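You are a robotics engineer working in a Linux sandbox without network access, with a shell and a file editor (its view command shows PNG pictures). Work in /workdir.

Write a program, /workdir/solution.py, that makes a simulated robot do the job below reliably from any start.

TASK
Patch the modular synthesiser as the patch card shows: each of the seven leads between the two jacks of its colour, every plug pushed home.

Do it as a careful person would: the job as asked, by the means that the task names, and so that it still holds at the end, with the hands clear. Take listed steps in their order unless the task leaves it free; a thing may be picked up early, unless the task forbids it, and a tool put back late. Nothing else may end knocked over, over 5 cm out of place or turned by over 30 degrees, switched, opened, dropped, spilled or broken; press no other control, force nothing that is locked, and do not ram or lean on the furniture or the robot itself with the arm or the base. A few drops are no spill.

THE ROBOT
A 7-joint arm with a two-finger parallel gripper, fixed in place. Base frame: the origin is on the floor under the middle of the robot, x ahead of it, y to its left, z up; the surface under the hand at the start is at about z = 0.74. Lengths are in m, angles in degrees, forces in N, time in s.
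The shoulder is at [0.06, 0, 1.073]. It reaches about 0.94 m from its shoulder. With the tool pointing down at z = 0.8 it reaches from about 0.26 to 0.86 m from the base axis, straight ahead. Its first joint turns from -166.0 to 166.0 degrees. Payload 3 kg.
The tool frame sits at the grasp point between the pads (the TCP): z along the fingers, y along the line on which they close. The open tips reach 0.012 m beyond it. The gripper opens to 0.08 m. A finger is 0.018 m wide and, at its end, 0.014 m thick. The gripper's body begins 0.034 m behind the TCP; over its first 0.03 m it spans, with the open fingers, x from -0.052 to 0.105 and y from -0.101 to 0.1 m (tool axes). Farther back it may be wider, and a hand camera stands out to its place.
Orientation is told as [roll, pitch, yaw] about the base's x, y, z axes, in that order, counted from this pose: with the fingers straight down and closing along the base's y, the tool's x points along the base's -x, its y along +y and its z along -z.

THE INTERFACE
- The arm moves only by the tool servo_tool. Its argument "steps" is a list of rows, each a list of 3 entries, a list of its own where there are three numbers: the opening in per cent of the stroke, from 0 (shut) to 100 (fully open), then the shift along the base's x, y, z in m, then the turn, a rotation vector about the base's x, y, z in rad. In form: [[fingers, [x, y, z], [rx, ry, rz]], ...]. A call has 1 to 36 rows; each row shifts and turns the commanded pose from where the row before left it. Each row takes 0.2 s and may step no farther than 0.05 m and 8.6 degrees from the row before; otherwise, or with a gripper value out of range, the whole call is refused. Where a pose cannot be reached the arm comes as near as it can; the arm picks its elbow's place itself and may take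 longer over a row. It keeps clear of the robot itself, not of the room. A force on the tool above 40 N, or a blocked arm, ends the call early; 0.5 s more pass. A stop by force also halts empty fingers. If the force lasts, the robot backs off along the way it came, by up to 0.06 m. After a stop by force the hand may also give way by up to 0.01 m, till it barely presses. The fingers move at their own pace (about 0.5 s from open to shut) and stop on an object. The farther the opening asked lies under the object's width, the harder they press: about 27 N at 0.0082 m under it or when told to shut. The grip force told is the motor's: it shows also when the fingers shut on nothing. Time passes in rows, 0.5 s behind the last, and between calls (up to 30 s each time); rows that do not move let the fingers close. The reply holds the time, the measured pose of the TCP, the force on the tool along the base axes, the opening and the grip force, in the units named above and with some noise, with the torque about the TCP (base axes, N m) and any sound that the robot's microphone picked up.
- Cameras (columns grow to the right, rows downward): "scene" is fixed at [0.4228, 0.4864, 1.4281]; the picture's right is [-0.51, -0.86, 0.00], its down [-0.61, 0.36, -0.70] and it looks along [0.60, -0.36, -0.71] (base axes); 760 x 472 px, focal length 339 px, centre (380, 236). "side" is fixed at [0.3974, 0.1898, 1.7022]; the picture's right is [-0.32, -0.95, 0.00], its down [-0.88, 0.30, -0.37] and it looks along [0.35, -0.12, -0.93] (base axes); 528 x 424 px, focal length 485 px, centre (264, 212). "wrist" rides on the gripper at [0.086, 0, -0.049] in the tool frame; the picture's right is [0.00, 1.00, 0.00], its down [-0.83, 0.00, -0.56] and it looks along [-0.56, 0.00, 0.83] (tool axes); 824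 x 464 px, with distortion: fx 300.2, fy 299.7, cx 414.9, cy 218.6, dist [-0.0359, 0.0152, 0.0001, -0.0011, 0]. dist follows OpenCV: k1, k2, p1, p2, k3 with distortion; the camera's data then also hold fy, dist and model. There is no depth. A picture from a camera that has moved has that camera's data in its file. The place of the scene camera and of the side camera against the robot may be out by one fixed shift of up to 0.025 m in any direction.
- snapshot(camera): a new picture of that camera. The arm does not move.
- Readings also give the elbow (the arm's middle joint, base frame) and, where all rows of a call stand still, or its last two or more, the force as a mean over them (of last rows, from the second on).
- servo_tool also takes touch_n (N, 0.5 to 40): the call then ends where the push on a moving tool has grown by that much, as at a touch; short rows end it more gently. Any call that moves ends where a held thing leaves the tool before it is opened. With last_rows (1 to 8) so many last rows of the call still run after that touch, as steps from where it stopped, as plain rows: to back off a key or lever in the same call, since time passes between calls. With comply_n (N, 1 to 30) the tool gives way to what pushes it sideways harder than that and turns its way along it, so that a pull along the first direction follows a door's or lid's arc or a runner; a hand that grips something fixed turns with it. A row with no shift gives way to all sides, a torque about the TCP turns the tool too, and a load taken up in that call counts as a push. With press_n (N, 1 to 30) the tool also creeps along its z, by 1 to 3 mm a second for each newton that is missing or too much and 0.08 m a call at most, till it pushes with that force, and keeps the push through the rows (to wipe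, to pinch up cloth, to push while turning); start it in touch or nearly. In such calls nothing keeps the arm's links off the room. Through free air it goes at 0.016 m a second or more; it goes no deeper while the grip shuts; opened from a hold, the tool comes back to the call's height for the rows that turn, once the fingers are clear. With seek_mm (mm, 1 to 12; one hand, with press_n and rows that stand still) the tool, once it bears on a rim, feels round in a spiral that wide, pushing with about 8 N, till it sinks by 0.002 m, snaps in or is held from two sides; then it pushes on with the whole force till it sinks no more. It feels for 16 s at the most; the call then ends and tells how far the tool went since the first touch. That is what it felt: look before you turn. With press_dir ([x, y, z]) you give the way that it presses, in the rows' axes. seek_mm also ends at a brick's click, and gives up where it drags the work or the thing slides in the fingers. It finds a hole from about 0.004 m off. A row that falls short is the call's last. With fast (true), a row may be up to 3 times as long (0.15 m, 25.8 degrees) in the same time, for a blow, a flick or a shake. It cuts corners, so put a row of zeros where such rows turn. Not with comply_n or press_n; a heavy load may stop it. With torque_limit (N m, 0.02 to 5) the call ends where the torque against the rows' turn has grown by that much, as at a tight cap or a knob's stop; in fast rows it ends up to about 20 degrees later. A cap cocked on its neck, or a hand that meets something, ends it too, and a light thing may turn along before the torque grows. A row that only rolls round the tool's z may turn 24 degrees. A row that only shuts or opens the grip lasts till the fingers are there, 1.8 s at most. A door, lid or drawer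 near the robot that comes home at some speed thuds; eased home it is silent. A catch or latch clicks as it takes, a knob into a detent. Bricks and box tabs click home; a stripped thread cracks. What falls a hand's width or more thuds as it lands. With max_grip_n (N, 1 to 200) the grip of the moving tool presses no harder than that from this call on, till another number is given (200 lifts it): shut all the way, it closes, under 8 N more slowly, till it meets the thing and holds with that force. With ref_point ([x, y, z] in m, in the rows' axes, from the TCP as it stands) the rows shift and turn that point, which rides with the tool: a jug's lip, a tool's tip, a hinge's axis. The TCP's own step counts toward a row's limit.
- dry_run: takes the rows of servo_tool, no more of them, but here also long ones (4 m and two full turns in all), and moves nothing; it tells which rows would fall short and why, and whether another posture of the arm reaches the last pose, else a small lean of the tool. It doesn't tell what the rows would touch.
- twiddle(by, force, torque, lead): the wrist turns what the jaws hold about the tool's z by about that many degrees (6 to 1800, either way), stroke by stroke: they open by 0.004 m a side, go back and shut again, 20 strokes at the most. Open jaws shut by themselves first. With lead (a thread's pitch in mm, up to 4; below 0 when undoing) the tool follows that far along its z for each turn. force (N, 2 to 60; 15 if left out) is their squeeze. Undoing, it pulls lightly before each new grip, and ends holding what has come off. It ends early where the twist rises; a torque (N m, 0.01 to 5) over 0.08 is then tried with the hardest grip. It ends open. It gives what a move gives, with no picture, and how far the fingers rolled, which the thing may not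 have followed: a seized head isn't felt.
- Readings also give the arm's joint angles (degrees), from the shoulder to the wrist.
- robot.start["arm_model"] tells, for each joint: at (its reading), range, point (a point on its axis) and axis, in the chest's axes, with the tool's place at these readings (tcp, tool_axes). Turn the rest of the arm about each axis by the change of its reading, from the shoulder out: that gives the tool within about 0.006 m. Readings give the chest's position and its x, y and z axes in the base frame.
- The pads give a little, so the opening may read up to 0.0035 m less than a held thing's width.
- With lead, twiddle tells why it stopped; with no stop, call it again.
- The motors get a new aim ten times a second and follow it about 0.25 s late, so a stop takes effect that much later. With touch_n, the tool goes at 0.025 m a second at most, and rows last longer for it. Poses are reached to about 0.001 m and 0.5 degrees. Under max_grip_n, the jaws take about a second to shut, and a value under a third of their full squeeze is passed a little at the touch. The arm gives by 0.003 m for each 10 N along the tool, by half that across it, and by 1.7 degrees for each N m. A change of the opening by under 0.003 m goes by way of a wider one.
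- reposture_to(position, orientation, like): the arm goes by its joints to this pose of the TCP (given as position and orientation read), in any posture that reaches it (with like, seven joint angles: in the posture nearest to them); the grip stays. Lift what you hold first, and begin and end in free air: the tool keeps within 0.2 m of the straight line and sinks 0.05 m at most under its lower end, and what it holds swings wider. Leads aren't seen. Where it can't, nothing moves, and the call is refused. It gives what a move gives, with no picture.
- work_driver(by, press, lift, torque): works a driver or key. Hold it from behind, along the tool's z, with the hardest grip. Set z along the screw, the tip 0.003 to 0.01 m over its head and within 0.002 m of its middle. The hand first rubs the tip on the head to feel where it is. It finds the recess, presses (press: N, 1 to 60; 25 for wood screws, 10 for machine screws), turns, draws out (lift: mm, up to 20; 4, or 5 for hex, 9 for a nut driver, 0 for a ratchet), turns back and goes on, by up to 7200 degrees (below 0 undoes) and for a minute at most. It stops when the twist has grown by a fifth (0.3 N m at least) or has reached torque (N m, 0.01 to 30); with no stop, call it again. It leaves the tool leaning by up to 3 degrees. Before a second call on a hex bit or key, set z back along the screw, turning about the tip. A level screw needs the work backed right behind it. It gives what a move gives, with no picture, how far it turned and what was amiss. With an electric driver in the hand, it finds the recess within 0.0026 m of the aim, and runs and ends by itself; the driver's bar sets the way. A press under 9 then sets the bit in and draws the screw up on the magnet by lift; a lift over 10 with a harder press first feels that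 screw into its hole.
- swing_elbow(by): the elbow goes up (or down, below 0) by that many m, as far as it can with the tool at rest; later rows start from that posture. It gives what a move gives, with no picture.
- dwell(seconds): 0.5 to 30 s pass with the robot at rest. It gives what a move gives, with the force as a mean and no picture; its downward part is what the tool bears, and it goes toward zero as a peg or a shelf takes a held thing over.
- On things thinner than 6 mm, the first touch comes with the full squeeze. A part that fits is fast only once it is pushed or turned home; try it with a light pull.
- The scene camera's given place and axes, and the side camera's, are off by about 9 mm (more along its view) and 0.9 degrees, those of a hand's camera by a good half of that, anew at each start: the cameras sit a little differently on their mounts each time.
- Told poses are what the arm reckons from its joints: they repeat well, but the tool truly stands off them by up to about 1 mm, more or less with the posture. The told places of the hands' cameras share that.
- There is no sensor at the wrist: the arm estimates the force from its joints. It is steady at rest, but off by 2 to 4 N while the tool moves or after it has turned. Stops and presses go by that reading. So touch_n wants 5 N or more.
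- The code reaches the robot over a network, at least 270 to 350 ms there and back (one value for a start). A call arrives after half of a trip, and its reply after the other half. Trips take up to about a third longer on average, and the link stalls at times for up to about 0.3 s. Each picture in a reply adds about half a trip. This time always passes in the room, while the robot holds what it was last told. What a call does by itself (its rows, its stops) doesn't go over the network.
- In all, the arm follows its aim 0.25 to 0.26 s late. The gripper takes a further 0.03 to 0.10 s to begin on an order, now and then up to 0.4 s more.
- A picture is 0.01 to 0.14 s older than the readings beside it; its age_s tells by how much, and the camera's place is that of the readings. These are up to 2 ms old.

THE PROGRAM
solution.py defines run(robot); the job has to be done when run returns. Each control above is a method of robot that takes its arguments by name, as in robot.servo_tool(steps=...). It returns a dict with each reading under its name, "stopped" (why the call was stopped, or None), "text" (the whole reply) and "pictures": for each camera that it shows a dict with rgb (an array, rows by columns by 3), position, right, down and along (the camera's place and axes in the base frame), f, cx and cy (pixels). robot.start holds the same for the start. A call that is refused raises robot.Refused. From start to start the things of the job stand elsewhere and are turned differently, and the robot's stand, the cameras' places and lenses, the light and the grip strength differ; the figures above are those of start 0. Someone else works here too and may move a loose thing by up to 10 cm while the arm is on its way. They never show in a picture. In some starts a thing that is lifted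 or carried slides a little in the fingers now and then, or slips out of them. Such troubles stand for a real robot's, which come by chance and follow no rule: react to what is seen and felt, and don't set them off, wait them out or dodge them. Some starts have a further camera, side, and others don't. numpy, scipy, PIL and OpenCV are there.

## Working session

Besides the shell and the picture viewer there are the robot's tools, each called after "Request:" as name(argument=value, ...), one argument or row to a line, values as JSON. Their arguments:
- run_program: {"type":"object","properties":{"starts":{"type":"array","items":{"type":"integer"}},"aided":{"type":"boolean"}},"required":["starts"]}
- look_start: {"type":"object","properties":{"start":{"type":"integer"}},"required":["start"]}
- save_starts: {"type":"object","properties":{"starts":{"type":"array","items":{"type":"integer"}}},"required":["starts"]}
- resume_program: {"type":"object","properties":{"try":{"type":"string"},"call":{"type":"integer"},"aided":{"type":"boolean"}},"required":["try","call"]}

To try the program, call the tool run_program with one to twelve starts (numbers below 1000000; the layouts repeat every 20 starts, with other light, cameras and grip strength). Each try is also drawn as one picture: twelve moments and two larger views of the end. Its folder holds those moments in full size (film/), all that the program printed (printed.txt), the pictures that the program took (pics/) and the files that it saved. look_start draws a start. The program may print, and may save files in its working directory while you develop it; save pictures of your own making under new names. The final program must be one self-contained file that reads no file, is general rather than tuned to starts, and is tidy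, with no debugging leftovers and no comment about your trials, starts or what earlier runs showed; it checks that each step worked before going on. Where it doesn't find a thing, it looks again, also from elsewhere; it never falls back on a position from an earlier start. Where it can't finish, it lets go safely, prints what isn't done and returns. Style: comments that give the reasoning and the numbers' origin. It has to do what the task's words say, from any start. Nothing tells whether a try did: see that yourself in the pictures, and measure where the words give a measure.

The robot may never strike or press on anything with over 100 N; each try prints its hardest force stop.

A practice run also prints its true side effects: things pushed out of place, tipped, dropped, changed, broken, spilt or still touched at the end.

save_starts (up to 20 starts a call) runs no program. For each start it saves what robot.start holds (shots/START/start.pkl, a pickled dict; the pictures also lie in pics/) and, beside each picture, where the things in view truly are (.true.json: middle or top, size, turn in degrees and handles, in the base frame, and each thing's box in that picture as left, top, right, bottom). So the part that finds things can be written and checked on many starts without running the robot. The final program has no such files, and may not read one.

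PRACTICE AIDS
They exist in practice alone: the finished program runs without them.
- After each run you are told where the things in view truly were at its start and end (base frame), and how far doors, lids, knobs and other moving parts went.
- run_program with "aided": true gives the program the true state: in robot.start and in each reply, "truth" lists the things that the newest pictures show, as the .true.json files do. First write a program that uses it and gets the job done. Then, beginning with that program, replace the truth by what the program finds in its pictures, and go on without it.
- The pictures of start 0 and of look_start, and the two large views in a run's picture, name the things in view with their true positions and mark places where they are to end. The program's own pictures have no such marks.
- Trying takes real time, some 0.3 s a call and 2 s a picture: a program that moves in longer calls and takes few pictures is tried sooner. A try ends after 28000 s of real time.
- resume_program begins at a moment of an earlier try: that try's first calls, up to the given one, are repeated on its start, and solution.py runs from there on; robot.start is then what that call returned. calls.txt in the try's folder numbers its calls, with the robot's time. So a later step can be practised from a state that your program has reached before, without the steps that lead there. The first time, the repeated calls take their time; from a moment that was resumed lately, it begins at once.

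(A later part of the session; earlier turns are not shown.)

```bash
cd /workdir; cat dev/src/40_table.py
```

```text
# ---------------------------------------------------------------- the leads on the table
# Sizes were measured on close-ups: a bare pin, a coloured barrel, a tapering sleeve, the cable.

PIN_LENGTH = 14 * MM
BARREL_LENGTH = 26 * MM
BARREL_RADIUS = 5 * MM
LYING_Z = TABLE_Z + BARREL_RADIUS               # of a lying plug's axis


def standardised(patches):
    """Each patch (the last two axes) with zero mean and unit length, so that products are correlations."""
    centred = patches - patches.mean((-2, -1), keepdims=True)
    return centred / np.sqrt((centred ** 2).sum((-2, -1), keepdims=True) + 1.0)


class Shape:
    """A round piece of a lead seen from above, given by its radius (mm) at places (mm) along it."""

    def __init__(self, places, radii):
        self.spots = Grid((-8 * MM, 8 * MM), (places[0] * MM, places[-1] * MM), 1 * MM).points()
        across, along, _ = np.moveaxis(self.spots, -1, 0) / MM
        inside = np.clip(np.interp(along, places, radii) - np.abs(across) + 0.5, 0, 1)
        self.pattern = standardised(blur(inside.astype(np.float32), 0.8))
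        self.half_size = np.array([7, places[-1]]) * MM
        self.thickness = 2 * max(radii) * MM

    def takes_in(self, frame, points):
        return (np.abs(frame.local(points)[..., :2]) < self.half_size).all(-1)


# A plug's frame has its origin in the middle of the barrel and v towards the cable.
PLUG = Shape([-19, -13.5, -12.5, 12.5, 13.5, 22.5, 23.5, 25], [-1, -1, 5, 5, 4, 2.5, 2, 2])
CABLE = Shape([-8, 8], [2, 2])


def box_corners(frame, u_range, v_range, w_range):
    return frame.world([(u, v, w) for u in u_range for v in v_range for w in w_range])


def blank_hull(mask, pixels):
    cv2.fillConvexPoly(mask, cv2.convexHull(np.rint(np.clip(pixels, -20000, 20000)).astype(np.int32)), 0)


class Table:
    """A map of the table from above; each picture renews the part that it shows."""

    GRID = Grid((-0.65, 0.65), (-0.55, 0.35), 1 * MM)

    def __init__(self, panel, card, grey):
        self.panel, self.card, self.grey = panel, card, grey
        self.frame = Frame.facing(raised(panel.origin, LYING_Z - 1 * MM), panel.yaw)
        self.points = self.frame.world(self.GRID.points())
        self.hues = np.full(self.GRID.shape + (2,), WOOD)
        self.source = np.zeros(self.GRID.shape, np.float32)         # the number of the picture that showed each cell
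        self.top = self.half_size = self.on_top = self.number = self.covered = self.thick = None

    def cell(self, points):
        return self.GRID.cell(self.frame.local(points))

    def sample(self, image, points):
        cells = self.cell(points).astype(np.float32).reshape(len(points), -1, 2)
        return cv2.remap(image, cells, None, cv2.INTER_LINEAR).reshape(np.shape(points)[:-1])

    def renew(self, view, tool, plugged):
        eye = view.camera.origin
        clear = np.ones(view.rgb.shape[:2], np.float32)
        for side in (-1, 1):                    # the fingers, 20 mm apart or less, up to their knuckles
            finger = [(x, side * y, z) for x in (-0.012, 0.012)
                      for y, z in ((0, 0.015), (0.027, 0.015), (0, -0.03), (0.05, -0.03))]
            blank_hull(clear, view.project(tool.world(finger)))
        shown = (view.sample(self.points, clear) > 0.99).astype(np.uint8)
        shown &= norm(self.points[..., :2] - eye[:2]) < 1.4 * (eye[2] - TABLE_Z)    # slanting rays smear
        case = box_corners(self.panel, (-CASE[0], CASE[0]), (-CASE[1], CASE[1]), (TABLE_Z - PANEL_Z, 0.0))
        card = box_corners(self.card, (-0.215, 0.215), (0, min(CARD_SIZE[1], eye[2] - TABLE_Z)), (-0.005, 0.005))
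        plugs = [box_corners(self.panel, (u - 0.006, u + 0.006), (v - 0.006, v + 0.006), (0, 0.05))
                 for u, v, _ in map(jack_point, plugged)]
        for corners in [case, np.vstack([card, [raised(corner, TABLE_Z) for corner in card]])] + plugs:
            drop = np.maximum(eye[2] - corners[:, 2:], 0.005)
            blank_hull(shown, self.cell(eye + (corners - eye) * (eye[2] - self.frame.origin[2]) / drop))
        shown = cv2.erode(shown, np.ones((5, 5))) > 0
        self.hues[shown] = (hue(view.sample(self.points)) - self.grey)[shown]
        self.source[shown] = self.source.max() + 1
        self._sort()

    def _sort(self):
        self.number, self.covered = classify(self.hues)
        disc = cv2.getStructuringElement(cv2.MORPH_ELLIPSE, (9, 9))       # fits into a barrel, not into a cable
        self.thick = cv2.morphologyEx((self.covered > 0.4).astype(np.uint8), cv2.MORPH_OPEN, disc) > 0

    def find_edges(self):
        """Fits the rectangle that takes in most wood and least else; the room begins beyond it."""
        soft, seen = blur(self.hues, 3.0), self.source > 0
        wood = np.median(soft[seen & (norm(self.points - self.frame.origin) < 0.3)], axis=0)
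        # Wall and floor count five times as much, since other furniture may be of wood too.
        other = cv2.morphologyEx((norm(soft - wood) > 0.09).astype(np.uint8), cv2.MORPH_OPEN, np.ones((25, 25)))
        evidence = np.where(seen, 1.0 - 6.0 * other, -0.05).astype(np.float32)
        grid = Grid((-0.6, 0.6), (-0.6, 0.6), 5 * MM)
        middle = grid.shape[0] // 2
        best = -np.inf
        for yaw in self.frame.yaw + np.arange(-30, 31):
            frame = Frame.facing(self.frame.origin, yaw)
            image = self.sample(evidence, frame.world(grid.points()))
            spans = [slice(middle - 40, middle + 40)] * 2
            for axis in (1, 0, 1, 0):
                sums = np.cumsum(image[spans[0]].sum(0) if axis else image[:, spans[1]].sum(1))
                spans[axis] = slice(sums[:middle].argmin() + 1, middle + sums[middle:].argmax() + 1)
            rows, columns = spans
            if image[rows, columns].sum() > best:
                best = image[rows, columns].sum()
                low, high = grid.point(np.array([columns.start, columns.stop]) - 0.5,
                                       np.array([rows.stop, rows.start]) - 0.5)
                self.top, self.half_size = Frame(frame.world((low + high) / 2), frame.axes), (high - low)[:2] / 2
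        self.on_top = self.overhang(self.points) < -20 * MM        # a shelf's side may pass for a colour

    def overhang(self, points):
        """How far points lie beyond the table's edges; negative on the table."""
        return (np.abs(self.top.local(points)[..., :2]) - self.half_size).max(-1)

    def cover(self, colour):
        return self.covered * (self.on_top & (self.number == COLOURS.index(colour)))

    def lead(self, colour):
        """Where a lead lies, without the specks and fringes that other things add to its colour."""
        _, labels, sizes, _ = cv2.connectedComponentsWithStats((self.cover(colour) > 0.6).astype(np.uint8))
        return (labels > 0) & (sizes[:, cv2.CC_STAT_AREA] > 100)[labels]

    def crossing(self, colour):
        """The other leads that touch this one."""
        beside = cv2.dilate(self.lead(colour).astype(np.uint8), np.ones((11, 11))) > 0
        return [other for other in COLOURS if other != colour and (beside & self.lead(other)).any()]

    def forget(self, colour):
        """Wipes a lead that has been picked up off the map."""
        self.hues[cv2.dilate((self.cover(colour) > 0.3).astype(np.uint8), np.ones((5, 5))) > 0] = WOOD
        self._sort()

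    def find(self, shape, cover, sigma, least_score):
        """Frames of the places where the shape lies in a colour's cover, the clearest first.

        It is sought along the ridges that stay bright under a blur of sigma (mm).
        """
        def scored(points):
            return (standardised(self.sample(cover, points)) * shape.pattern).sum((-2, -1))

        def placed(values):
            return Frame.facing(raised(values * MM, LYING_Z), 3 * values[2])

        soft = blur(cover, sigma)
        places = self.points[soft > np.maximum(0.55, cv2.dilate(soft, np.ones((5, 5))) - 0.03)]
        places = places[::3 + len(places) // 500]
        if not len(places):
            return []
        yaws = np.arange(0, 360, 10)
        scores = np.transpose([scored(places[:, None, None] + shape.spots @ turn('z', yaw - 90).T) for yaw in yaws])
        found = []
        while scores.max() > least_score - 0.15:
            place, way = np.unravel_index(scores.argmax(), scores.shape)
            guess = np.append(places[place, :2] / MM, yaws[way] / 3)
            fit = minimize(lambda values: -scored(placed(values).world(shape.spots)), guess, method='Nelder-Mead',
                           options={'initial_simplex': guess + 1.5 * np.eye(4, 3), 'xatol': 0.05, 'fatol': 1e-3})
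            frame = placed(fit.x)
            scores[shape.takes_in(frame, places)] = scores[place] = 0
            if -fit.fun > least_score and not any(shape.takes_in(other, frame.origin) for other in found):
                found.append(frame)
        return found

    def plugs(self, colour):
        """Frames of the plugs of a colour.

        A cable that arches towards the camera looks as thick as a barrel, and ends as abruptly where
        its picture does.  So a single picture has to show both the barrel's end and the pin's place.
        """
        def shown_whole(plug):
            sources = self.sample(self.source, plug.world([(0, v * MM, 0) for v in (-18, -15, -12, -9, -6)]))
            return np.ptp(sources) < 0.01 < sources.min()

        return [plug for plug in self.find(PLUG, self.cover(colour), 3.5, 0.75) if shown_whole(plug)]

    def clutter(self, colour, piece, pose, reach):
        """Areas (square mm) of cables and of plugs, other than the piece itself, under the fingertips."""
        fingers = Frame.facing(pose.frame.world([0, 0, 5 * MM]), pose.yaw)
        spots = fingers.world(Grid((-reach, reach), (-10 * MM, 12 * MM), 1 * MM).points())
        column, row = np.moveaxis(np.rint(self.cell(spots)).astype(int), -1, 0)
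        at = np.clip(row, 0, self.GRID.shape[0] - 1), np.clip(column, 0, self.GRID.shape[1] - 1)
        own = (self.number[at] == COLOURS.index(colour)) & (np.abs(piece.local(spots)[..., 0]) < 7.5 * MM)
        covered = self.covered[at] * ~own
        return covered[~self.thick[at]].sum(), covered[self.thick[at]].sum()
```

```bash
cd /workdir; cat dev/src/50_arm.py dev/src/60_grips.py
```

```text
# ---------------------------------------------------------------- the arm

SHOULDER = np.array([0.06, 0.0, 1.073])
WRIST_CAMERA = np.array([0.086, 0.0, -0.049])   # in the tool frame
STROKE = 80 * MM


class Pose:
    """A place of the TCP with the tool's yaw, lean and roll (see attitude)."""

    def __init__(self, position, yaw, lean, roll=0.0):
        self.position, self.lean, self.roll = np.array(position, float), lean, roll
        # The last joint lets the tool turn from -119 to 209 degrees off the arm's own
        # direction.  Counting the yaw within that span makes every turn go the open way round.
        middle = bearing(self.position - SHOULDER) + 45.0
        self.yaw = middle + wrap(yaw - middle)
        self.angles = np.array([self.yaw, lean, roll])
        self.frame = Frame(self.position, attitude(*self.angles))

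    @classmethod
    def placing(cls, tool_point, target, *angles):
        """The pose that brings a point of the tool frame to the target."""
        return cls(target - attitude(*angles) @ tool_point, *angles)

    def shifted(self, shift):
        return Pose(self.position + shift, *self.angles)

    def at_height(self, z):
        return Pose(raised(self.position, z), *self.angles)

    def backed(self, distance):
        return self.shifted(-distance * self.frame.axes[:, 2])

    def towards(self, goal, step, swing):
        """Evenly spaced poses up to and including the goal."""
        shift, turned = goal.position - self.position, goal.angles - self.angles
        count = int(max(norm(shift) / step, norm(turned) / swing)) + 1
        return [Pose(self.position + share * shift, *(self.angles + share * turned))
                for share in np.arange(1, count + 1) / count]


class Mishap(Exception):
    """A step did not work; the job can go on from a fresh look."""


class Arm:
    """Moves in absolute poses, always reckoned from the last reading, so that errors don't add up."""

    def __init__(self, robot):
        self.robot = robot
        self.reading = robot.start
        self.opening = min(robot.start['width'], STROKE)
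        self.mount = np.zeros(6)
        self.snapped = self.popped = False      # a plug was heard to go home, or to come out

    @property
    def tool(self):
        turned = Rotation.from_euler('xyz', self.reading['orientation'], degrees=True).as_matrix()
        return Frame(self.reading['position'], turned @ FINGERS_DOWN)

    @property
    def pose(self):
        yaw, roll, lean = Rotation.from_matrix(self.tool.axes @ FINGERS_DOWN).as_euler('ZXY', degrees=True)
        return Pose(self.tool.origin, yaw, lean, roll)

    @property
    def width(self):
        return self.reading['width']

    @property
    def holds_barrel(self):
        """The pads give, so a 10 mm barrel reads about 9 mm; sleeve and cable read under 7."""
        return 7.5 * MM < self.width < 10.5 * MM

    @property
    def load(self):
        """The upward force on the tool; its zero drifts as the arm turns, so only changes count."""
        return self.reading['contact_force'][2]

    def _row(self, shift=(0, 0, 0), rotation=(0, 0, 0)):
        return [100 * self.opening / STROKE, [float(x) for x in shift], [float(x) for x in rotation]]

    def _rows(self, goals, step, swing):
        rows, pose, frame = [], self.pose, self.tool
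        for goal in goals:
            for pose in pose.towards(goal, step, swing):
                rotation = Rotation.from_matrix(pose.frame.axes @ frame.axes.T).as_rotvec()
                rows.append(self._row(pose.position - frame.origin, rotation))
                frame = pose.frame
        return rows

    def _note(self, reading):
        self.reading = reading
        for line in reading['text'].splitlines():
            if line.startswith('heard'):
                self.snapped |= 'snap' in line
                self.popped |= 'pop' in line

    def _run(self, rows, **options):
        """Runs the rows and tells why they stopped early, if they did."""
        for first in range(0, len(rows), 36):
            try:
                self._note(self.robot.servo_tool(steps=rows[first:first + 36], **options))
            except self.robot.Refused as refusal:
                return f'the move was refused ({refusal})'
            if self.reading['stopped']:
                return self.reading['stopped']
        return None

    def move(self, *goals, step=0.045):
        """Through free air: any stop, or ending away from the last goal, is a mishap."""
        stop = self._run(self._rows(goals, step, 7.5))
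        if stop:
            raise Mishap(stop)
        if norm(self.tool.origin - goals[-1].position) > 15 * MM:
            raise Mishap('the arm fell short')

    def feel(self, force, *goals, step=2 * MM):
        """Slowly through the goals; tells whether the push grew by the force before the end."""
        return bool(self._run(self._rows(goals, step, 4.0), touch_n=force))

    def press(self, force, goal):
        """Presses down with a steady force for a moment, while going across to above or below the goal."""
        shift = (goal.position - self.tool.origin) * (1, 1, 0)
        self._run([self._row(shift / 3)] * 3 + [self._row()] * 5, press_n=force, press_dir=[0, 0, -1])

    def ease(self, unloaded):
        """Takes the push off: under load the arm's aim lies deeper than the tool, by 0.4 mm a newton."""
        if self.load > unloaded + 4:
            self._run([self._row((self.load - unloaded) * 0.4 * MM * UP)])

    def reaches(self, *goals):
        return 'fall short' not in self.robot.dry_run(steps=self._rows(goals, 0.1, 25.0)[:36])['text']

    def reposture(self, pose, joints):
        angles = Rotation.from_matrix(pose.frame.axes @ FINGERS_DOWN).as_euler('xyz', degrees=True)
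        try:
            self._note(self.robot.reposture_to(position=pose.position.tolist(), orientation=angles.tolist(),
                                               like=[float(angle) for angle in joints]))
        except self.robot.Refused:
            return False
        return True

    def raise_elbow(self):
        self._note(self.robot.swing_elbow(by=0.3))

    def unfold(self, pose):
        """Goes to a pose by the joints, ending with the elbow up and the wrist straight; tells whether it could."""
        azimuth = bearing(pose.position - SHOULDER)
        return self.reposture(pose, [azimuth, -10, 0, 135, 0, 70, azimuth - pose.yaw])

    def settle(self, pose):
        """Goes to a pose in free air, and leaves a twisted posture on the way if it can."""
        for _ in range(2):                      # the way by the joints may be open only from the pose itself
            joints = self.reading['joint angles']
            if abs(joints[2]) > 30 or abs(joints[4]) > 60:
                if self.unfold(pose):
                    return
                self.raise_elbow()
            if norm(self.tool.origin - pose.position) > 5 * MM:
                self.move(pose)

    def unwind(self, height):
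        """Frees an arm that has come to its joints' limits: up as well as it can, and then by the joints."""
        height = max(height, self.tool.origin[2])
        self._run(self._rows([self.pose.at_height(height)], 0.03, 7.5))
        position = raised(self.tool.origin, height)
        if not self.unfold(within_reach(Pose(position, bearing(position - SHOULDER), 0))):
            self.raise_elbow()

    def fingers(self, opening):
        self.opening = opening
        self._run([self._row()] * 3)

    def look(self):
        return View(self.robot.snapshot(camera='wrist')['pictures']['wrist']).mounted(self.mount)


# ---------------------------------------------------------------- choosing a grip
# A plug lies level and has to go in upright.  The hand takes it leaning 45 degrees over the
# cable and plugs it leaning 45 degrees the other way: more either way, and the hand's body or
# its camera would meet the table.  A plug that can't be taken so is first pinched from above
# and laid on the free table in front of the synthesiser.

PLUG_LEAN = 45.0
PLUG_AXIS = attitude(0, PLUG_LEAN).T @ -heading(0)      # towards the pin, in the tool frame
PLUG_BELOW = attitude(0, PLUG_LEAN).T @ -UP
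GRIP_BEHIND_FRONT = 21 * MM                     # the pads then bear on the barrel's rear half
FINGER_WIDTH, FINGER_THICKNESS = 18 * MM, 14 * MM
PLAY = 8 * MM                                   # between the open pads and what they come down on
APPROACH_OPENING = 2 * BARREL_RADIUS + PLAY
HOVER = 60 * MM                                 # back along the fingers: the camera then looks past them
# The cable arches away from the camera's side of a held plug; its far pin then hangs this far
# below the TCP and this far to that side.
HANG_LENGTH, HANG_OFFSET = 0.345, 0.05


def hand_outline():
    """Points on the hand in the tool frame, from the robot's description and from side views."""
    fingers = [(x, y, z) for x in (-9, 9) for y in range(-30, 31, 6) for z in (12, -6, -25)]     # and their sweep
    body = [(across * np.interp(-z, [34, 60], [20, 32]), y, z)                 # close enough to meet a corner
            for z in (-34, -40, -47, -54, -61, -70, -80, -90) for across in np.linspace(-1, 1, 7)
            for y in range(-100, 101, 5) if z == -34 or abs(across) == 1 or abs(y) == 100]
    camera = [(x, y, z) for x, z in ((-52, -44), (60, -34), (105, -34), (105, -70)) for y in (-40, 0, 40)]
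    wrist = [radius * heading(angle) + z * UP for angle in range(0, 360, 30)
             for radius, z in ((50, -110), (50, -130), (52, -150), (60, -175), (65, -200), (65, -270))]
    return np.array(fingers + body + camera + wrist) * MM


HAND = hand_outline()


def touch_height(lean, roll=0.0):
    """The TCP's height when the fingertips are on the table; measured by touch at several leans."""
    lowered = (APPROACH_OPENING / 2 + FINGER_THICKNESS) * abs(np.sin(np.radians(roll)))
    return np.interp(abs(lean), [0, 15, 25], [0.7522, 0.7543, 0.755]) + lowered


def wrist_span(pose):
    """From the shoulder to the wrist, which lies 0.21 m behind the TCP and 0.088 m off the tool's axis."""
    along = pose.frame.axes[:, 2]
    way = pose.position - 0.2104 * along - SHOULDER
    ahead = way @ along
    return np.hypot(ahead, norm(way - ahead * along) - 0.088)


def within_reach(pose):
    """The pose, drawn in till the elbow is well bent."""
    while wrist_span(pose) > 0.66:
        pose = pose.shifted(-0.01 * heading(bearing(pose.position - SHOULDER)))
    return pose


def strain(pose):
    """0 well within the arm's reach, rising to 1 and beyond at its limits.

    The arm spans up to 0.715 m; under 0.3 m the forearm comes into line with the tool, and the wrist flips.
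    """
    span = wrist_span(pose)
    turned = pose.yaw - bearing(pose.position - SHOULDER)
    return max(0.0, (span - 0.68) / 0.03, (0.32 - span) / 0.06, (0.33 - norm(pose.position[:2])) / 0.04,
               (abs(turned - 45) - 145) / 12)


def clearance(poses, panel, card, plugged):
    """The hand's least distance from the card and from the synthesiser with its knobs and plugs."""
    points = np.vstack([pose.frame.world(HAND) for pose in poses])
    boxes = [((0, 0), CASE, 0.0), ((0, 24 * MM), (165 * MM, 12 * MM), 22 * MM)]     # middle, half size, top
    boxes += [(jack_point(jack)[:2], (15 * MM, 10 * MM), 45 * MM) for jack in plugged]
    local = panel.local(points)
    gaps = [np.maximum((np.abs(local[:, :2] - middle) - half).max(1), local[:, 2] - top) for middle, half, top in boxes]
    u, _, w = card.local(points).T
    return np.min(gaps + [np.max([np.abs(u) - CARD_SIZE[0] / 2, w, points[:, 2] - 1.0], axis=0)])


class Grip:
    """A way to take a piece of a lead: a plug ready for a jack, or a pinch that only serves to move it."""

    def __init__(self, piece, shape, pose, opening, cost, ready=False):
        self.piece, self.shape, self.pose, self.opening, self.cost = piece, shape, pose, opening, cost
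        self.ready = ready
        self.trail, self.hanging = piece.yaw, 1.0                 # which way the lead runs, and what share of it
        self.hover = pose.backed(HOVER)
        self.above = pose.shifted(32 * MM * UP)                   # from here straight down, clear of the case's edge

    @property
    def turned(self):
        """The hand's yaw from the way the lead runs, once that has come into line with the pads."""
        return 90 * round(wrap(self.pose.yaw - self.trail) / 90)

    @staticmethod
    def opening_for(shape, askew):
        """A lead turns into line with the pads as they shut, so these may come down askew."""
        slant = np.radians(abs(askew))
        return shape.thickness / np.cos(slant) + FINGER_WIDTH * np.tan(slant) + PLAY

    @classmethod
    def on_plug(cls, plug, lean=PLUG_LEAN, askew=0):
        """With less lean the hand needs less room, but the plug has to be pivoted in the jack."""
        place = plug.world([0, GRIP_BEHIND_FRONT - BARREL_LENGTH / 2, 0])
        pose = Pose(raised(place, touch_height(lean)), plug.yaw + askew, lean)
        return cls(plug, PLUG, pose, cls.opening_for(PLUG, askew), (PLUG_LEAN - lean) / 15 + abs(askew) / 30, True)

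    @classmethod
    def pinches(cls, piece, shape, cost):
        """A lean or a roll gains reach; rolled by more than 10 degrees, the higher pad would miss the barrel."""
        for askew, roll in [(0, 0), (-20, 0), (20, 0), (-35, 0), (35, 0)] + [(0, -10), (0, 10)] * (shape is PLUG):
            for yaw in piece.yaw + askew + np.array([0, 180]):
                for lean in (0, -15, 15, 30):
                    # The fingertips' middle, or their lower corner when leaning, comes down on the lead.
                    tips = np.array([-7 * MM * np.sign(lean), 0, 10 * MM])
                    pose = Pose.placing(tips, piece.origin, yaw, lean, roll).at_height(touch_height(lean, roll))
                    yield cls(piece, shape, pose, cls.opening_for(shape, askew),
                              cost + abs(askew) / 30 + abs(lean) / 50 + abs(roll) / 20)

    def is_like(self, other, distance):
        return (self.ready == other.ready and norm(self.pose.position - other.pose.position) < distance
                and norm(self.pose.angles - other.pose.angles) < 9 + 6 * self.ready)


def hindrance(grip, table, colour, plugged):
    """What the arm's reach, the room and other leads add to a grip's cost; infinite if they forbid it."""
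    stretch = strain(grip.pose)
    if stretch > 1:
        return np.inf
    way = grip.pose, grip.pose.shifted(16 * MM * UP), grip.above, grip.hover
    room = clearance(way, table.panel, table.card, plugged)
    overhang = table.overhang(grip.hover.frame.world(HAND)).max()       # a shelf may stand right beside the table
    if room < 4 * MM or overhang > (0.0 if grip.ready else 0.02):
        return np.inf
    cables, plugs = table.clutter(colour, grip.piece, grip.pose, grip.opening / 2 + FINGER_THICKNESS)
    # Fingers that land on a cable still reach a barrel's widest part, and the barrel keeps the pads
    # from that cable.  Landing on a plug, they reach nothing.
    clutter = plugs / 12 + cables / (60 if grip.shape is PLUG and not grip.ready else 20)
    if grip.ready and clutter > 1.5:
        return np.inf
    turned = abs(grip.pose.yaw - table.panel.yaw)
    return 2 * stretch + turned / 200 + clutter + max(0, 1 - room / 0.02) + 60 * max(0, overhang + 0.01)


def possible_grips(table, colour, plugged):
    """The grips on a lead that the map and the room allow."""
    def allowed(grips):
        for grip in grips:
            grip.cost += hindrance(grip, table, colour, plugged)
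            if grip.cost < np.inf:
                yield grip

    plugs = table.plugs(colour)
    grips = list(allowed(Grip.on_plug(plug, lean, askew)
                         for plug in plugs for lean in (PLUG_LEAN, 30) for askew in (0, -20, 20)))
    for plug in plugs:
        grips += allowed(Grip.pinches(plug, PLUG, 3.5))
    return grips


def cable_grips(table, colour, plugged):
    """Pinches on the cable, for when the plugs lie side by side or out of reach.

    A cable keeps a sharp bend, so it has to trail as it lies: from a plug onwards, or both ends from its bight.
    """
    lead = table.lead(colour)
    grips = []
    for cable in table.find(CABLE, table.cover(colour), 1.2, 0.8):
        from_plug = min(cable.origin - table.points[lead & table.thick], key=norm, default=UP)
        way = from_plug if norm(from_plug) < 0.07 else (table.points[lead] - cable.origin).sum(0)
        from_end = min(norm(from_plug), 0.15)
        for grip in Grip.pinches(cable, CABLE, 6 + 15 * from_end):
            grip.trail += 90 * round(wrap(bearing(way) - cable.yaw) / 90)
            grip.hanging = 1 - from_end / HANG_LENGTH
            grip.cost += hindrance(grip, table, colour, plugged)
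            if grip.cost < np.inf:
                grips.append(grip)
    return grips
```

```bash
cd /workdir; cat dev/src/65_held.py dev/src/67_seated.py; cat dev/t34.py; cat dev/debug.py
```

```text
# ---------------------------------------------------------------- the plug in the fingers

def plug_outline():
    """Points on a plug's edges, in mm: behind the barrel's front, across, and towards the camera
    (twice: with the barrel's face turned from the camera, and to it).  Then comes each point's
    weight, and 1 where the edge runs across the plug."""
    sides = ([(behind, 4.9, 1.0) for behind in range(1, 6)] + [(behind, 1.7, 0.5) for behind in range(-12, 0, 2)]
             + [(behind, np.interp(behind, [26, 36], [3.8, 2.7]), 0.5) for behind in range(28, 36)])
    points = [(behind, across, 0, 0, weight, 0) for behind, across, weight in sides]
    for near, across, _ in (4.7 * heading(angle) for angle in (25, 38, 52, 65)):        # the barrel's rim
        points += [(0, across, near, -near, 1.2, 1), (0, across, near, near, 0.5, 1)]
    points += [(0, 0.3, 4.7, 1.7, 2.5, 1), (0, 0.9, 4.7, 1.5, 2.5, 1),                  # the pin's root
               (-13.95, 0.3, 0, 0, 2.5, 1), (-13.65, 0.9, 0, 0, 2.5, 1),                # its tip
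               (26, 4.1, 2, 2, 1, 1), (26, 4.5, 2, 2, 1, 1),                            # the barrel's shoulder
               (36.3, 2.2, 1, 1, 2, 1), (36.3, 2.5, 1, 1, 2, 1)]                        # the sleeve's end
    return np.array([np.multiply(point, [1, side, 1, 1, 1, 1]) for point in points for side in (-1, 1)])


OUTLINE = plug_outline()


class Held:
    """A plug between the pads: the middle of its barrel's front, along PLUG_AXIS and PLUG_BELOW
    from the TCP, and the angle by which it is tilted from the one towards the other."""

    def __init__(self, edge, below, tilt):
        self.edge, self.below, self.tilt = edge, below, tilt
        self.front = edge * PLUG_AXIS + below * PLUG_BELOW
        self.axis = np.cos(np.radians(tilt)) * PLUG_AXIS + np.sin(np.radians(tilt)) * PLUG_BELOW
        self.tip = self.front + PIN_LENGTH * self.axis
        # Pushed from the side, it pivots about the middle of the line along which the pads touch it.
        barrel = self.front - np.linspace(0, BARREL_LENGTH, 53)[:, None] * self.axis
        off_pad = np.maximum(np.abs(barrel[:, 0]) - FINGER_WIDTH / 2, barrel[:, 2] - 12 * MM).clip(0)
        self.pivot = barrel[off_pad == off_pad.min()].mean(0)

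    @property
    def stands_out(self):
        """Whether the barrel reaches the panel before the fingertips do."""
        return self.straightened(0).edge > 15.5 * MM

    def straightened(self, tilt):
        """The same plug after it has pivoted to this tilt."""
        front = self.pivot + norm(self.front - self.pivot) * Held(0, 0, tilt).axis
        return Held(front @ PLUG_AXIS, front @ PLUG_BELOW, tilt)


def find_barrel_end(view, tool, colour, grey, below):
    """How far along PLUG_AXIS the lead's colour gives way to the bare pin, or None."""
    pitch, half = 0.25 * MM, 12
    along = np.arange(6 * MM, 42 * MM, pitch)
    strip = [[step * PLUG_AXIS + below * PLUG_BELOW + (0, side * MM, 0) for side in (-1, -0.5, 0, 0.5, 1)]
             for step in along]
    hues = hue(view.sample(tool.world(strip)).mean(1)) - grey
    way = np.array(HUES[colour])
    drop = np.convolve(hues @ way / (way @ way), np.repeat([-1 / half, 1 / half], half), 'valid')
    end = drop.argmax() + half
    # A cable that crosses the view may fake that change, but not with grey metal after it.
    return along[end] if drop.max() > 0.4 and norm(hues[end + 6:end + 24].mean(0)) < 0.45 else None


def fit_held(view, tool, edge, guess, behind, slope, depth_spread, tilt_spread, least_tilt=-90.0):
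    """Fits the plug's outline to the picture's edges.

    The camera looks square onto the plug, so depth and tilt show only in its proportions.  What is
    known helps: a point this far behind the barrel's front is near where the guess has it, or has
    moved from there along this slope.
    """
    image = blur(np.sqrt(view.rgb), 0.6)
    edges = [np.sqrt(norm(cv2.Sobel(image, -1, *way)) / 8 + 0.02) for way in ((1, 0), (0, 1))]
    back, across, near, far, weight, kind = OUTLINE.T

    def front_depth(edge, deeper, tilt):
        return deeper + (guess.below + (edge * MM - guess.edge) * np.tan(np.radians(slope))
                         + behind * (np.sin(np.radians(tilt)) - np.sin(np.radians(guess.tilt)))) / MM

    def scored(values):
        edge, deeper, tilt, side = values.T[..., None]
        cos, sin = np.cos(np.radians(tilt)), np.sin(np.radians(tilt))
        below = front_depth(edge, deeper, tilt)
        facing = (WRIST_CAMERA @ PLUG_AXIS / MM - edge) * cos + (WRIST_CAMERA @ PLUG_BELOW / MM - below) * sin > 0
        rise = np.where(facing, far, near)
        points = np.stack([edge - back * cos + rise * sin, below - back * sin - rise * cos, side + across], -1)
        points = tool.world(points @ np.array([PLUG_AXIS, PLUG_BELOW, (0, 1, 0)]) * MM)
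        fit = sum(view.sample(points[:, kind == way], edges[way]) @ weight[kind == way] for way in (0, 1))
        doubt = ((deeper * MM / depth_spread) ** 2 + ((tilt - guess.tilt) / tilt_spread) ** 2
                 + (np.maximum(least_tilt - tilt, 0) / 2) ** 2)
        return fit / weight.sum() - 0.015 * doubt[:, 0]

    best = np.array([edge / MM, 0.0, guess.tilt, 0.0])
    for spans, counts in (((2, 0, 0, 1.5), (9, 1, 1, 13)), ((2, 0, 21, 0), (11, 1, 22, 1)),
                          ((0.4, 0.8, 4, 0.3), (5, 5, 9, 3)), ((0.15, 0.4, 1.5, 0.1), (3, 5, 7, 3))):
        steps = np.meshgrid(*[np.linspace(-span, span, count) for span, count in zip(spans, counts)])
        trials = best + np.reshape(steps, (4, -1)).T
        best = trials[scored(trials).argmax()]
    return Held(best[0] * MM, front_depth(*best[:3]) * MM, best[2])


def is_draped(view, tool, grey):
    """Whether a lead hangs on the fingers: that near, its cable is 15 px thick, and things on the table 10 at most."""
    beyond = np.ones(view.rgb.shape[:2], np.uint8)
    blank_hull(beyond, view.project(tool.world(np.array([(9, -30, -30), (9, 30, -30), (0, -20, 20), (0, 20, 20)]) * MM)))
    number, covered = classify(blur(hue(view.rgb), 1.0) - grey)
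    depths = (cv2.distanceTransform(((number == own) & (covered > 0.7)).astype(np.uint8), cv2.DIST_L2, 3)
              for own in range(len(COLOURS)))
    return any((depth[beyond == 0] > 5).sum() > 200 for depth in depths)


# ---------------------------------------------------------------- the plugs in the jacks

def standing_gap(views, foot, colour, grey):
    """How far the barrel of a plug of this colour stands above a jack, or None if none stands there.

    Where the barrel should be, its colour speaks for it and the bare panel against it.
    Other colours hide the place, and tell nothing.
    """
    spots = Grid((-3 * MM, 3 * MM), (-3 * MM, 32 * MM), 0.5 * MM).points()[::-1] + 0.9 * BARREL_RADIUS * UP
    heights, ways = spots[:, 0, 1], np.array(list(HUES.values()))
    own = bare = 0.0
    for view in views:
        upright = Frame.facing(foot, bearing(foot - view.camera.origin), 90)
        along = (hue(view.sample(upright.world(spots))) - grey) @ (ways.T / norm(ways))
        coloured = along.max(-1) > 0.35
        own += (coloured & (along.argmax(-1) == COLOURS.index(colour))).mean(1)
        bare += (~coloured).mean(1)
    barrel = heights > 12 * MM
    if own[barrel].mean() < max(0.4, 2 * bare[barrel].mean()):
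        return None
    return heights[np.cumsum(own - bare).argmin()]
exec(open('/workdir/dev/lib.py').read())
print(len(HAND))
# replays the map; at each 'grip' line lists plugs found without and with the filter
for run in sys.argv[1:]:
    st=state(run); T=Table(Frame(*st['panel']),Frame(*st['card']),st['grey'])
    T.top=Frame(*st['top'][:2]); T.half_size=st['top'][2]; T.on_top=T.overhang(T.points)<-.02
    L=open(f'/workdir/runs/{run}/log.txt').read(); first=int(re.findall(r'#(\d+) snap',L[:L.index('\ntable ')])[-5]); L=L.split('\n')
    n_ok=n_lost=n_ph=n_phleft=0; half=False
    for i,l in enumerate(L):
        if l.startswith('====='): col=l.split()[1]; half=int(l.split()[2])%2
        m=re.match(r' +#(\d+) snap wrist(.*)',l)
        if not m or int(m[1])<first or L[i+1].startswith('held'): continue
        s=shot(run,int(m[1]))
        if Arm.pose.fget(type('A',(),dict(tool=toolof(s['r'])))).lean<-5 and s['r']['position'][2]>.9: continue
        T.renew(View(s['pic']).mounted(st['mount']),toolof(s['r']),())
        ps=[np.array(list(map(int,q))) for q in re.findall(r'\[(-?\d+), (-?\d+), (-?\d+)\] t(\d+)',m[2])]
        if len(ps)==2 and half and 'dry_run' in L[i+1]:
            raw=T.find(PLUG,T.cover(col),3.5,.75); kept=T.plugs(col)
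            for p in raw:
                loc=T.panel.local(p.origin)/MM; real=min(np.hypot(*(loc[:2]-q[:2])) for q in ps)<14; k=any(norm(p.origin-o.origin)<1e-6 for o in kept)
                if real: n_ok+=1; n_lost+=not k
                else: n_ph+=1; n_phleft+=k
                if real!=k: print('  ',m[1],col,'real lost' if real else 'phantom kept',loc[:2].round(),round(wrap(p.yaw-T.panel.yaw)),[q for q in ps if q[2]<0])
    print(run,'real',n_ok,'lost',n_lost,'phantoms',n_ph,'kept',n_phleft,flush=True)


# ---- development wrapper
import pickle as _pickle, time as _time, traceback as _tb
np.set_printoptions(precision=4, suppress=True, linewidth=200)
_KNOWN = ('t','position','orientation','contact_force','ft_torque','width','gripper_force','joint angles','elbow','chest position','chest axes','stops so far','mean force','truth')
_log = open('log.txt', 'w', buffering=1)
_print = print
def print(*a, **k):
    _print(*a, file=_log, **k)
class _Logged:
    def __init__(s, robot):
        s._r = robot; s.start = robot.start; s.Refused = robot.Refused; s.n = 0; s.calls = 0; s.last = robot.start; s.t0 = _time.time(); s.truth = None
    def __getattr__(s, name):
        f = getattr(s._r, name)
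        def call(**k):
            t = _time.time()
            try: r = f(**k)
            except s.Refused as e:
                print('   REFUSED', name, str(e)[:300]); raise
            s.calls += 1
            if name == 'snapshot':
                cam = k['camera']; s.truth = r.get('truth')
                _pickle.dump(dict(pic=r['pictures'][cam], r={a: b for a, b in s.last.items() if a != 'pictures'}, truth=s.truth), open('s%03d_%s.pkl' % (s.calls, cam), 'wb'))
                print('   #%d snap %s' % (s.calls, cam), _true(s.truth))
            elif 'position' in r and name != 'dry_run':
                s.last = r
                extra = [l[:150] for l in r['text'].split('\n') if l.split(':')[0] not in _KNOWN and not l.startswith('joints allow')]
                print('   #%d %s[%s] t=%.1f w=%.0f p=%s o=%s f=%s g=%.4f q=%s e=%s %s %s' % (s.calls, name[:5], len(k.get('steps', [])), r['t'], _time.time() - s.t0, r['position'], r['orientation'], r.get('mean force', r['contact_force']), r['width'], [round(q) for q in r['joint angles']], [round(q, 2) for q in r['elbow']], {a: b for a, b in k.items() if a != 'steps'} or '', extra or ''))
            else:
                print('   #%d %s %s' % (s.calls, name, r['text'][:300].replace('\n', ' | ')))
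            return r
        return call
_NOW = {}
def _true(truth):
    if not truth or 'colour' not in _NOW: return ''
    P = _NOW['job'].panel
    return ' '.join('%s t%d' % ((P.local(t['centre']) * 1000).round().astype(int).tolist(), t['tilt']) for t in truth if _NOW['colour'] in t['name'] and 'plug' in t['name'])
_patch_lead = Job.advance
def _pl(self, colour):
    _NOW.update(job=self, colour=colour)
    _pickle.dump(dict(panel=(self.panel.origin, self.panel.axes), card=(self.table.card.origin, self.table.card.axes), mount=self.arm.mount, grey=self.grey, top=(self.table.top.origin, self.table.top.axes, self.table.half_size)), open('state.pkl', 'wb'))
    return _patch_lead(self, colour)
Job.advance = _pl
_inner = run
def run(robot):
    global _ROBOT
    _ROBOT = _Logged(robot)
    try:
        _inner(_ROBOT)
    except Exception:
        print(_tb.format_exc()); _print(_tb.format_exc()[-600:])
    _print(''.join(l for l in open('log.txt') if l.startswith(('MISHAP','seated')))[:500], end='')
    _print('END wall %.0f calls %d' % (_time.time() - _ROBOT.t0, _ROBOT.calls))
```

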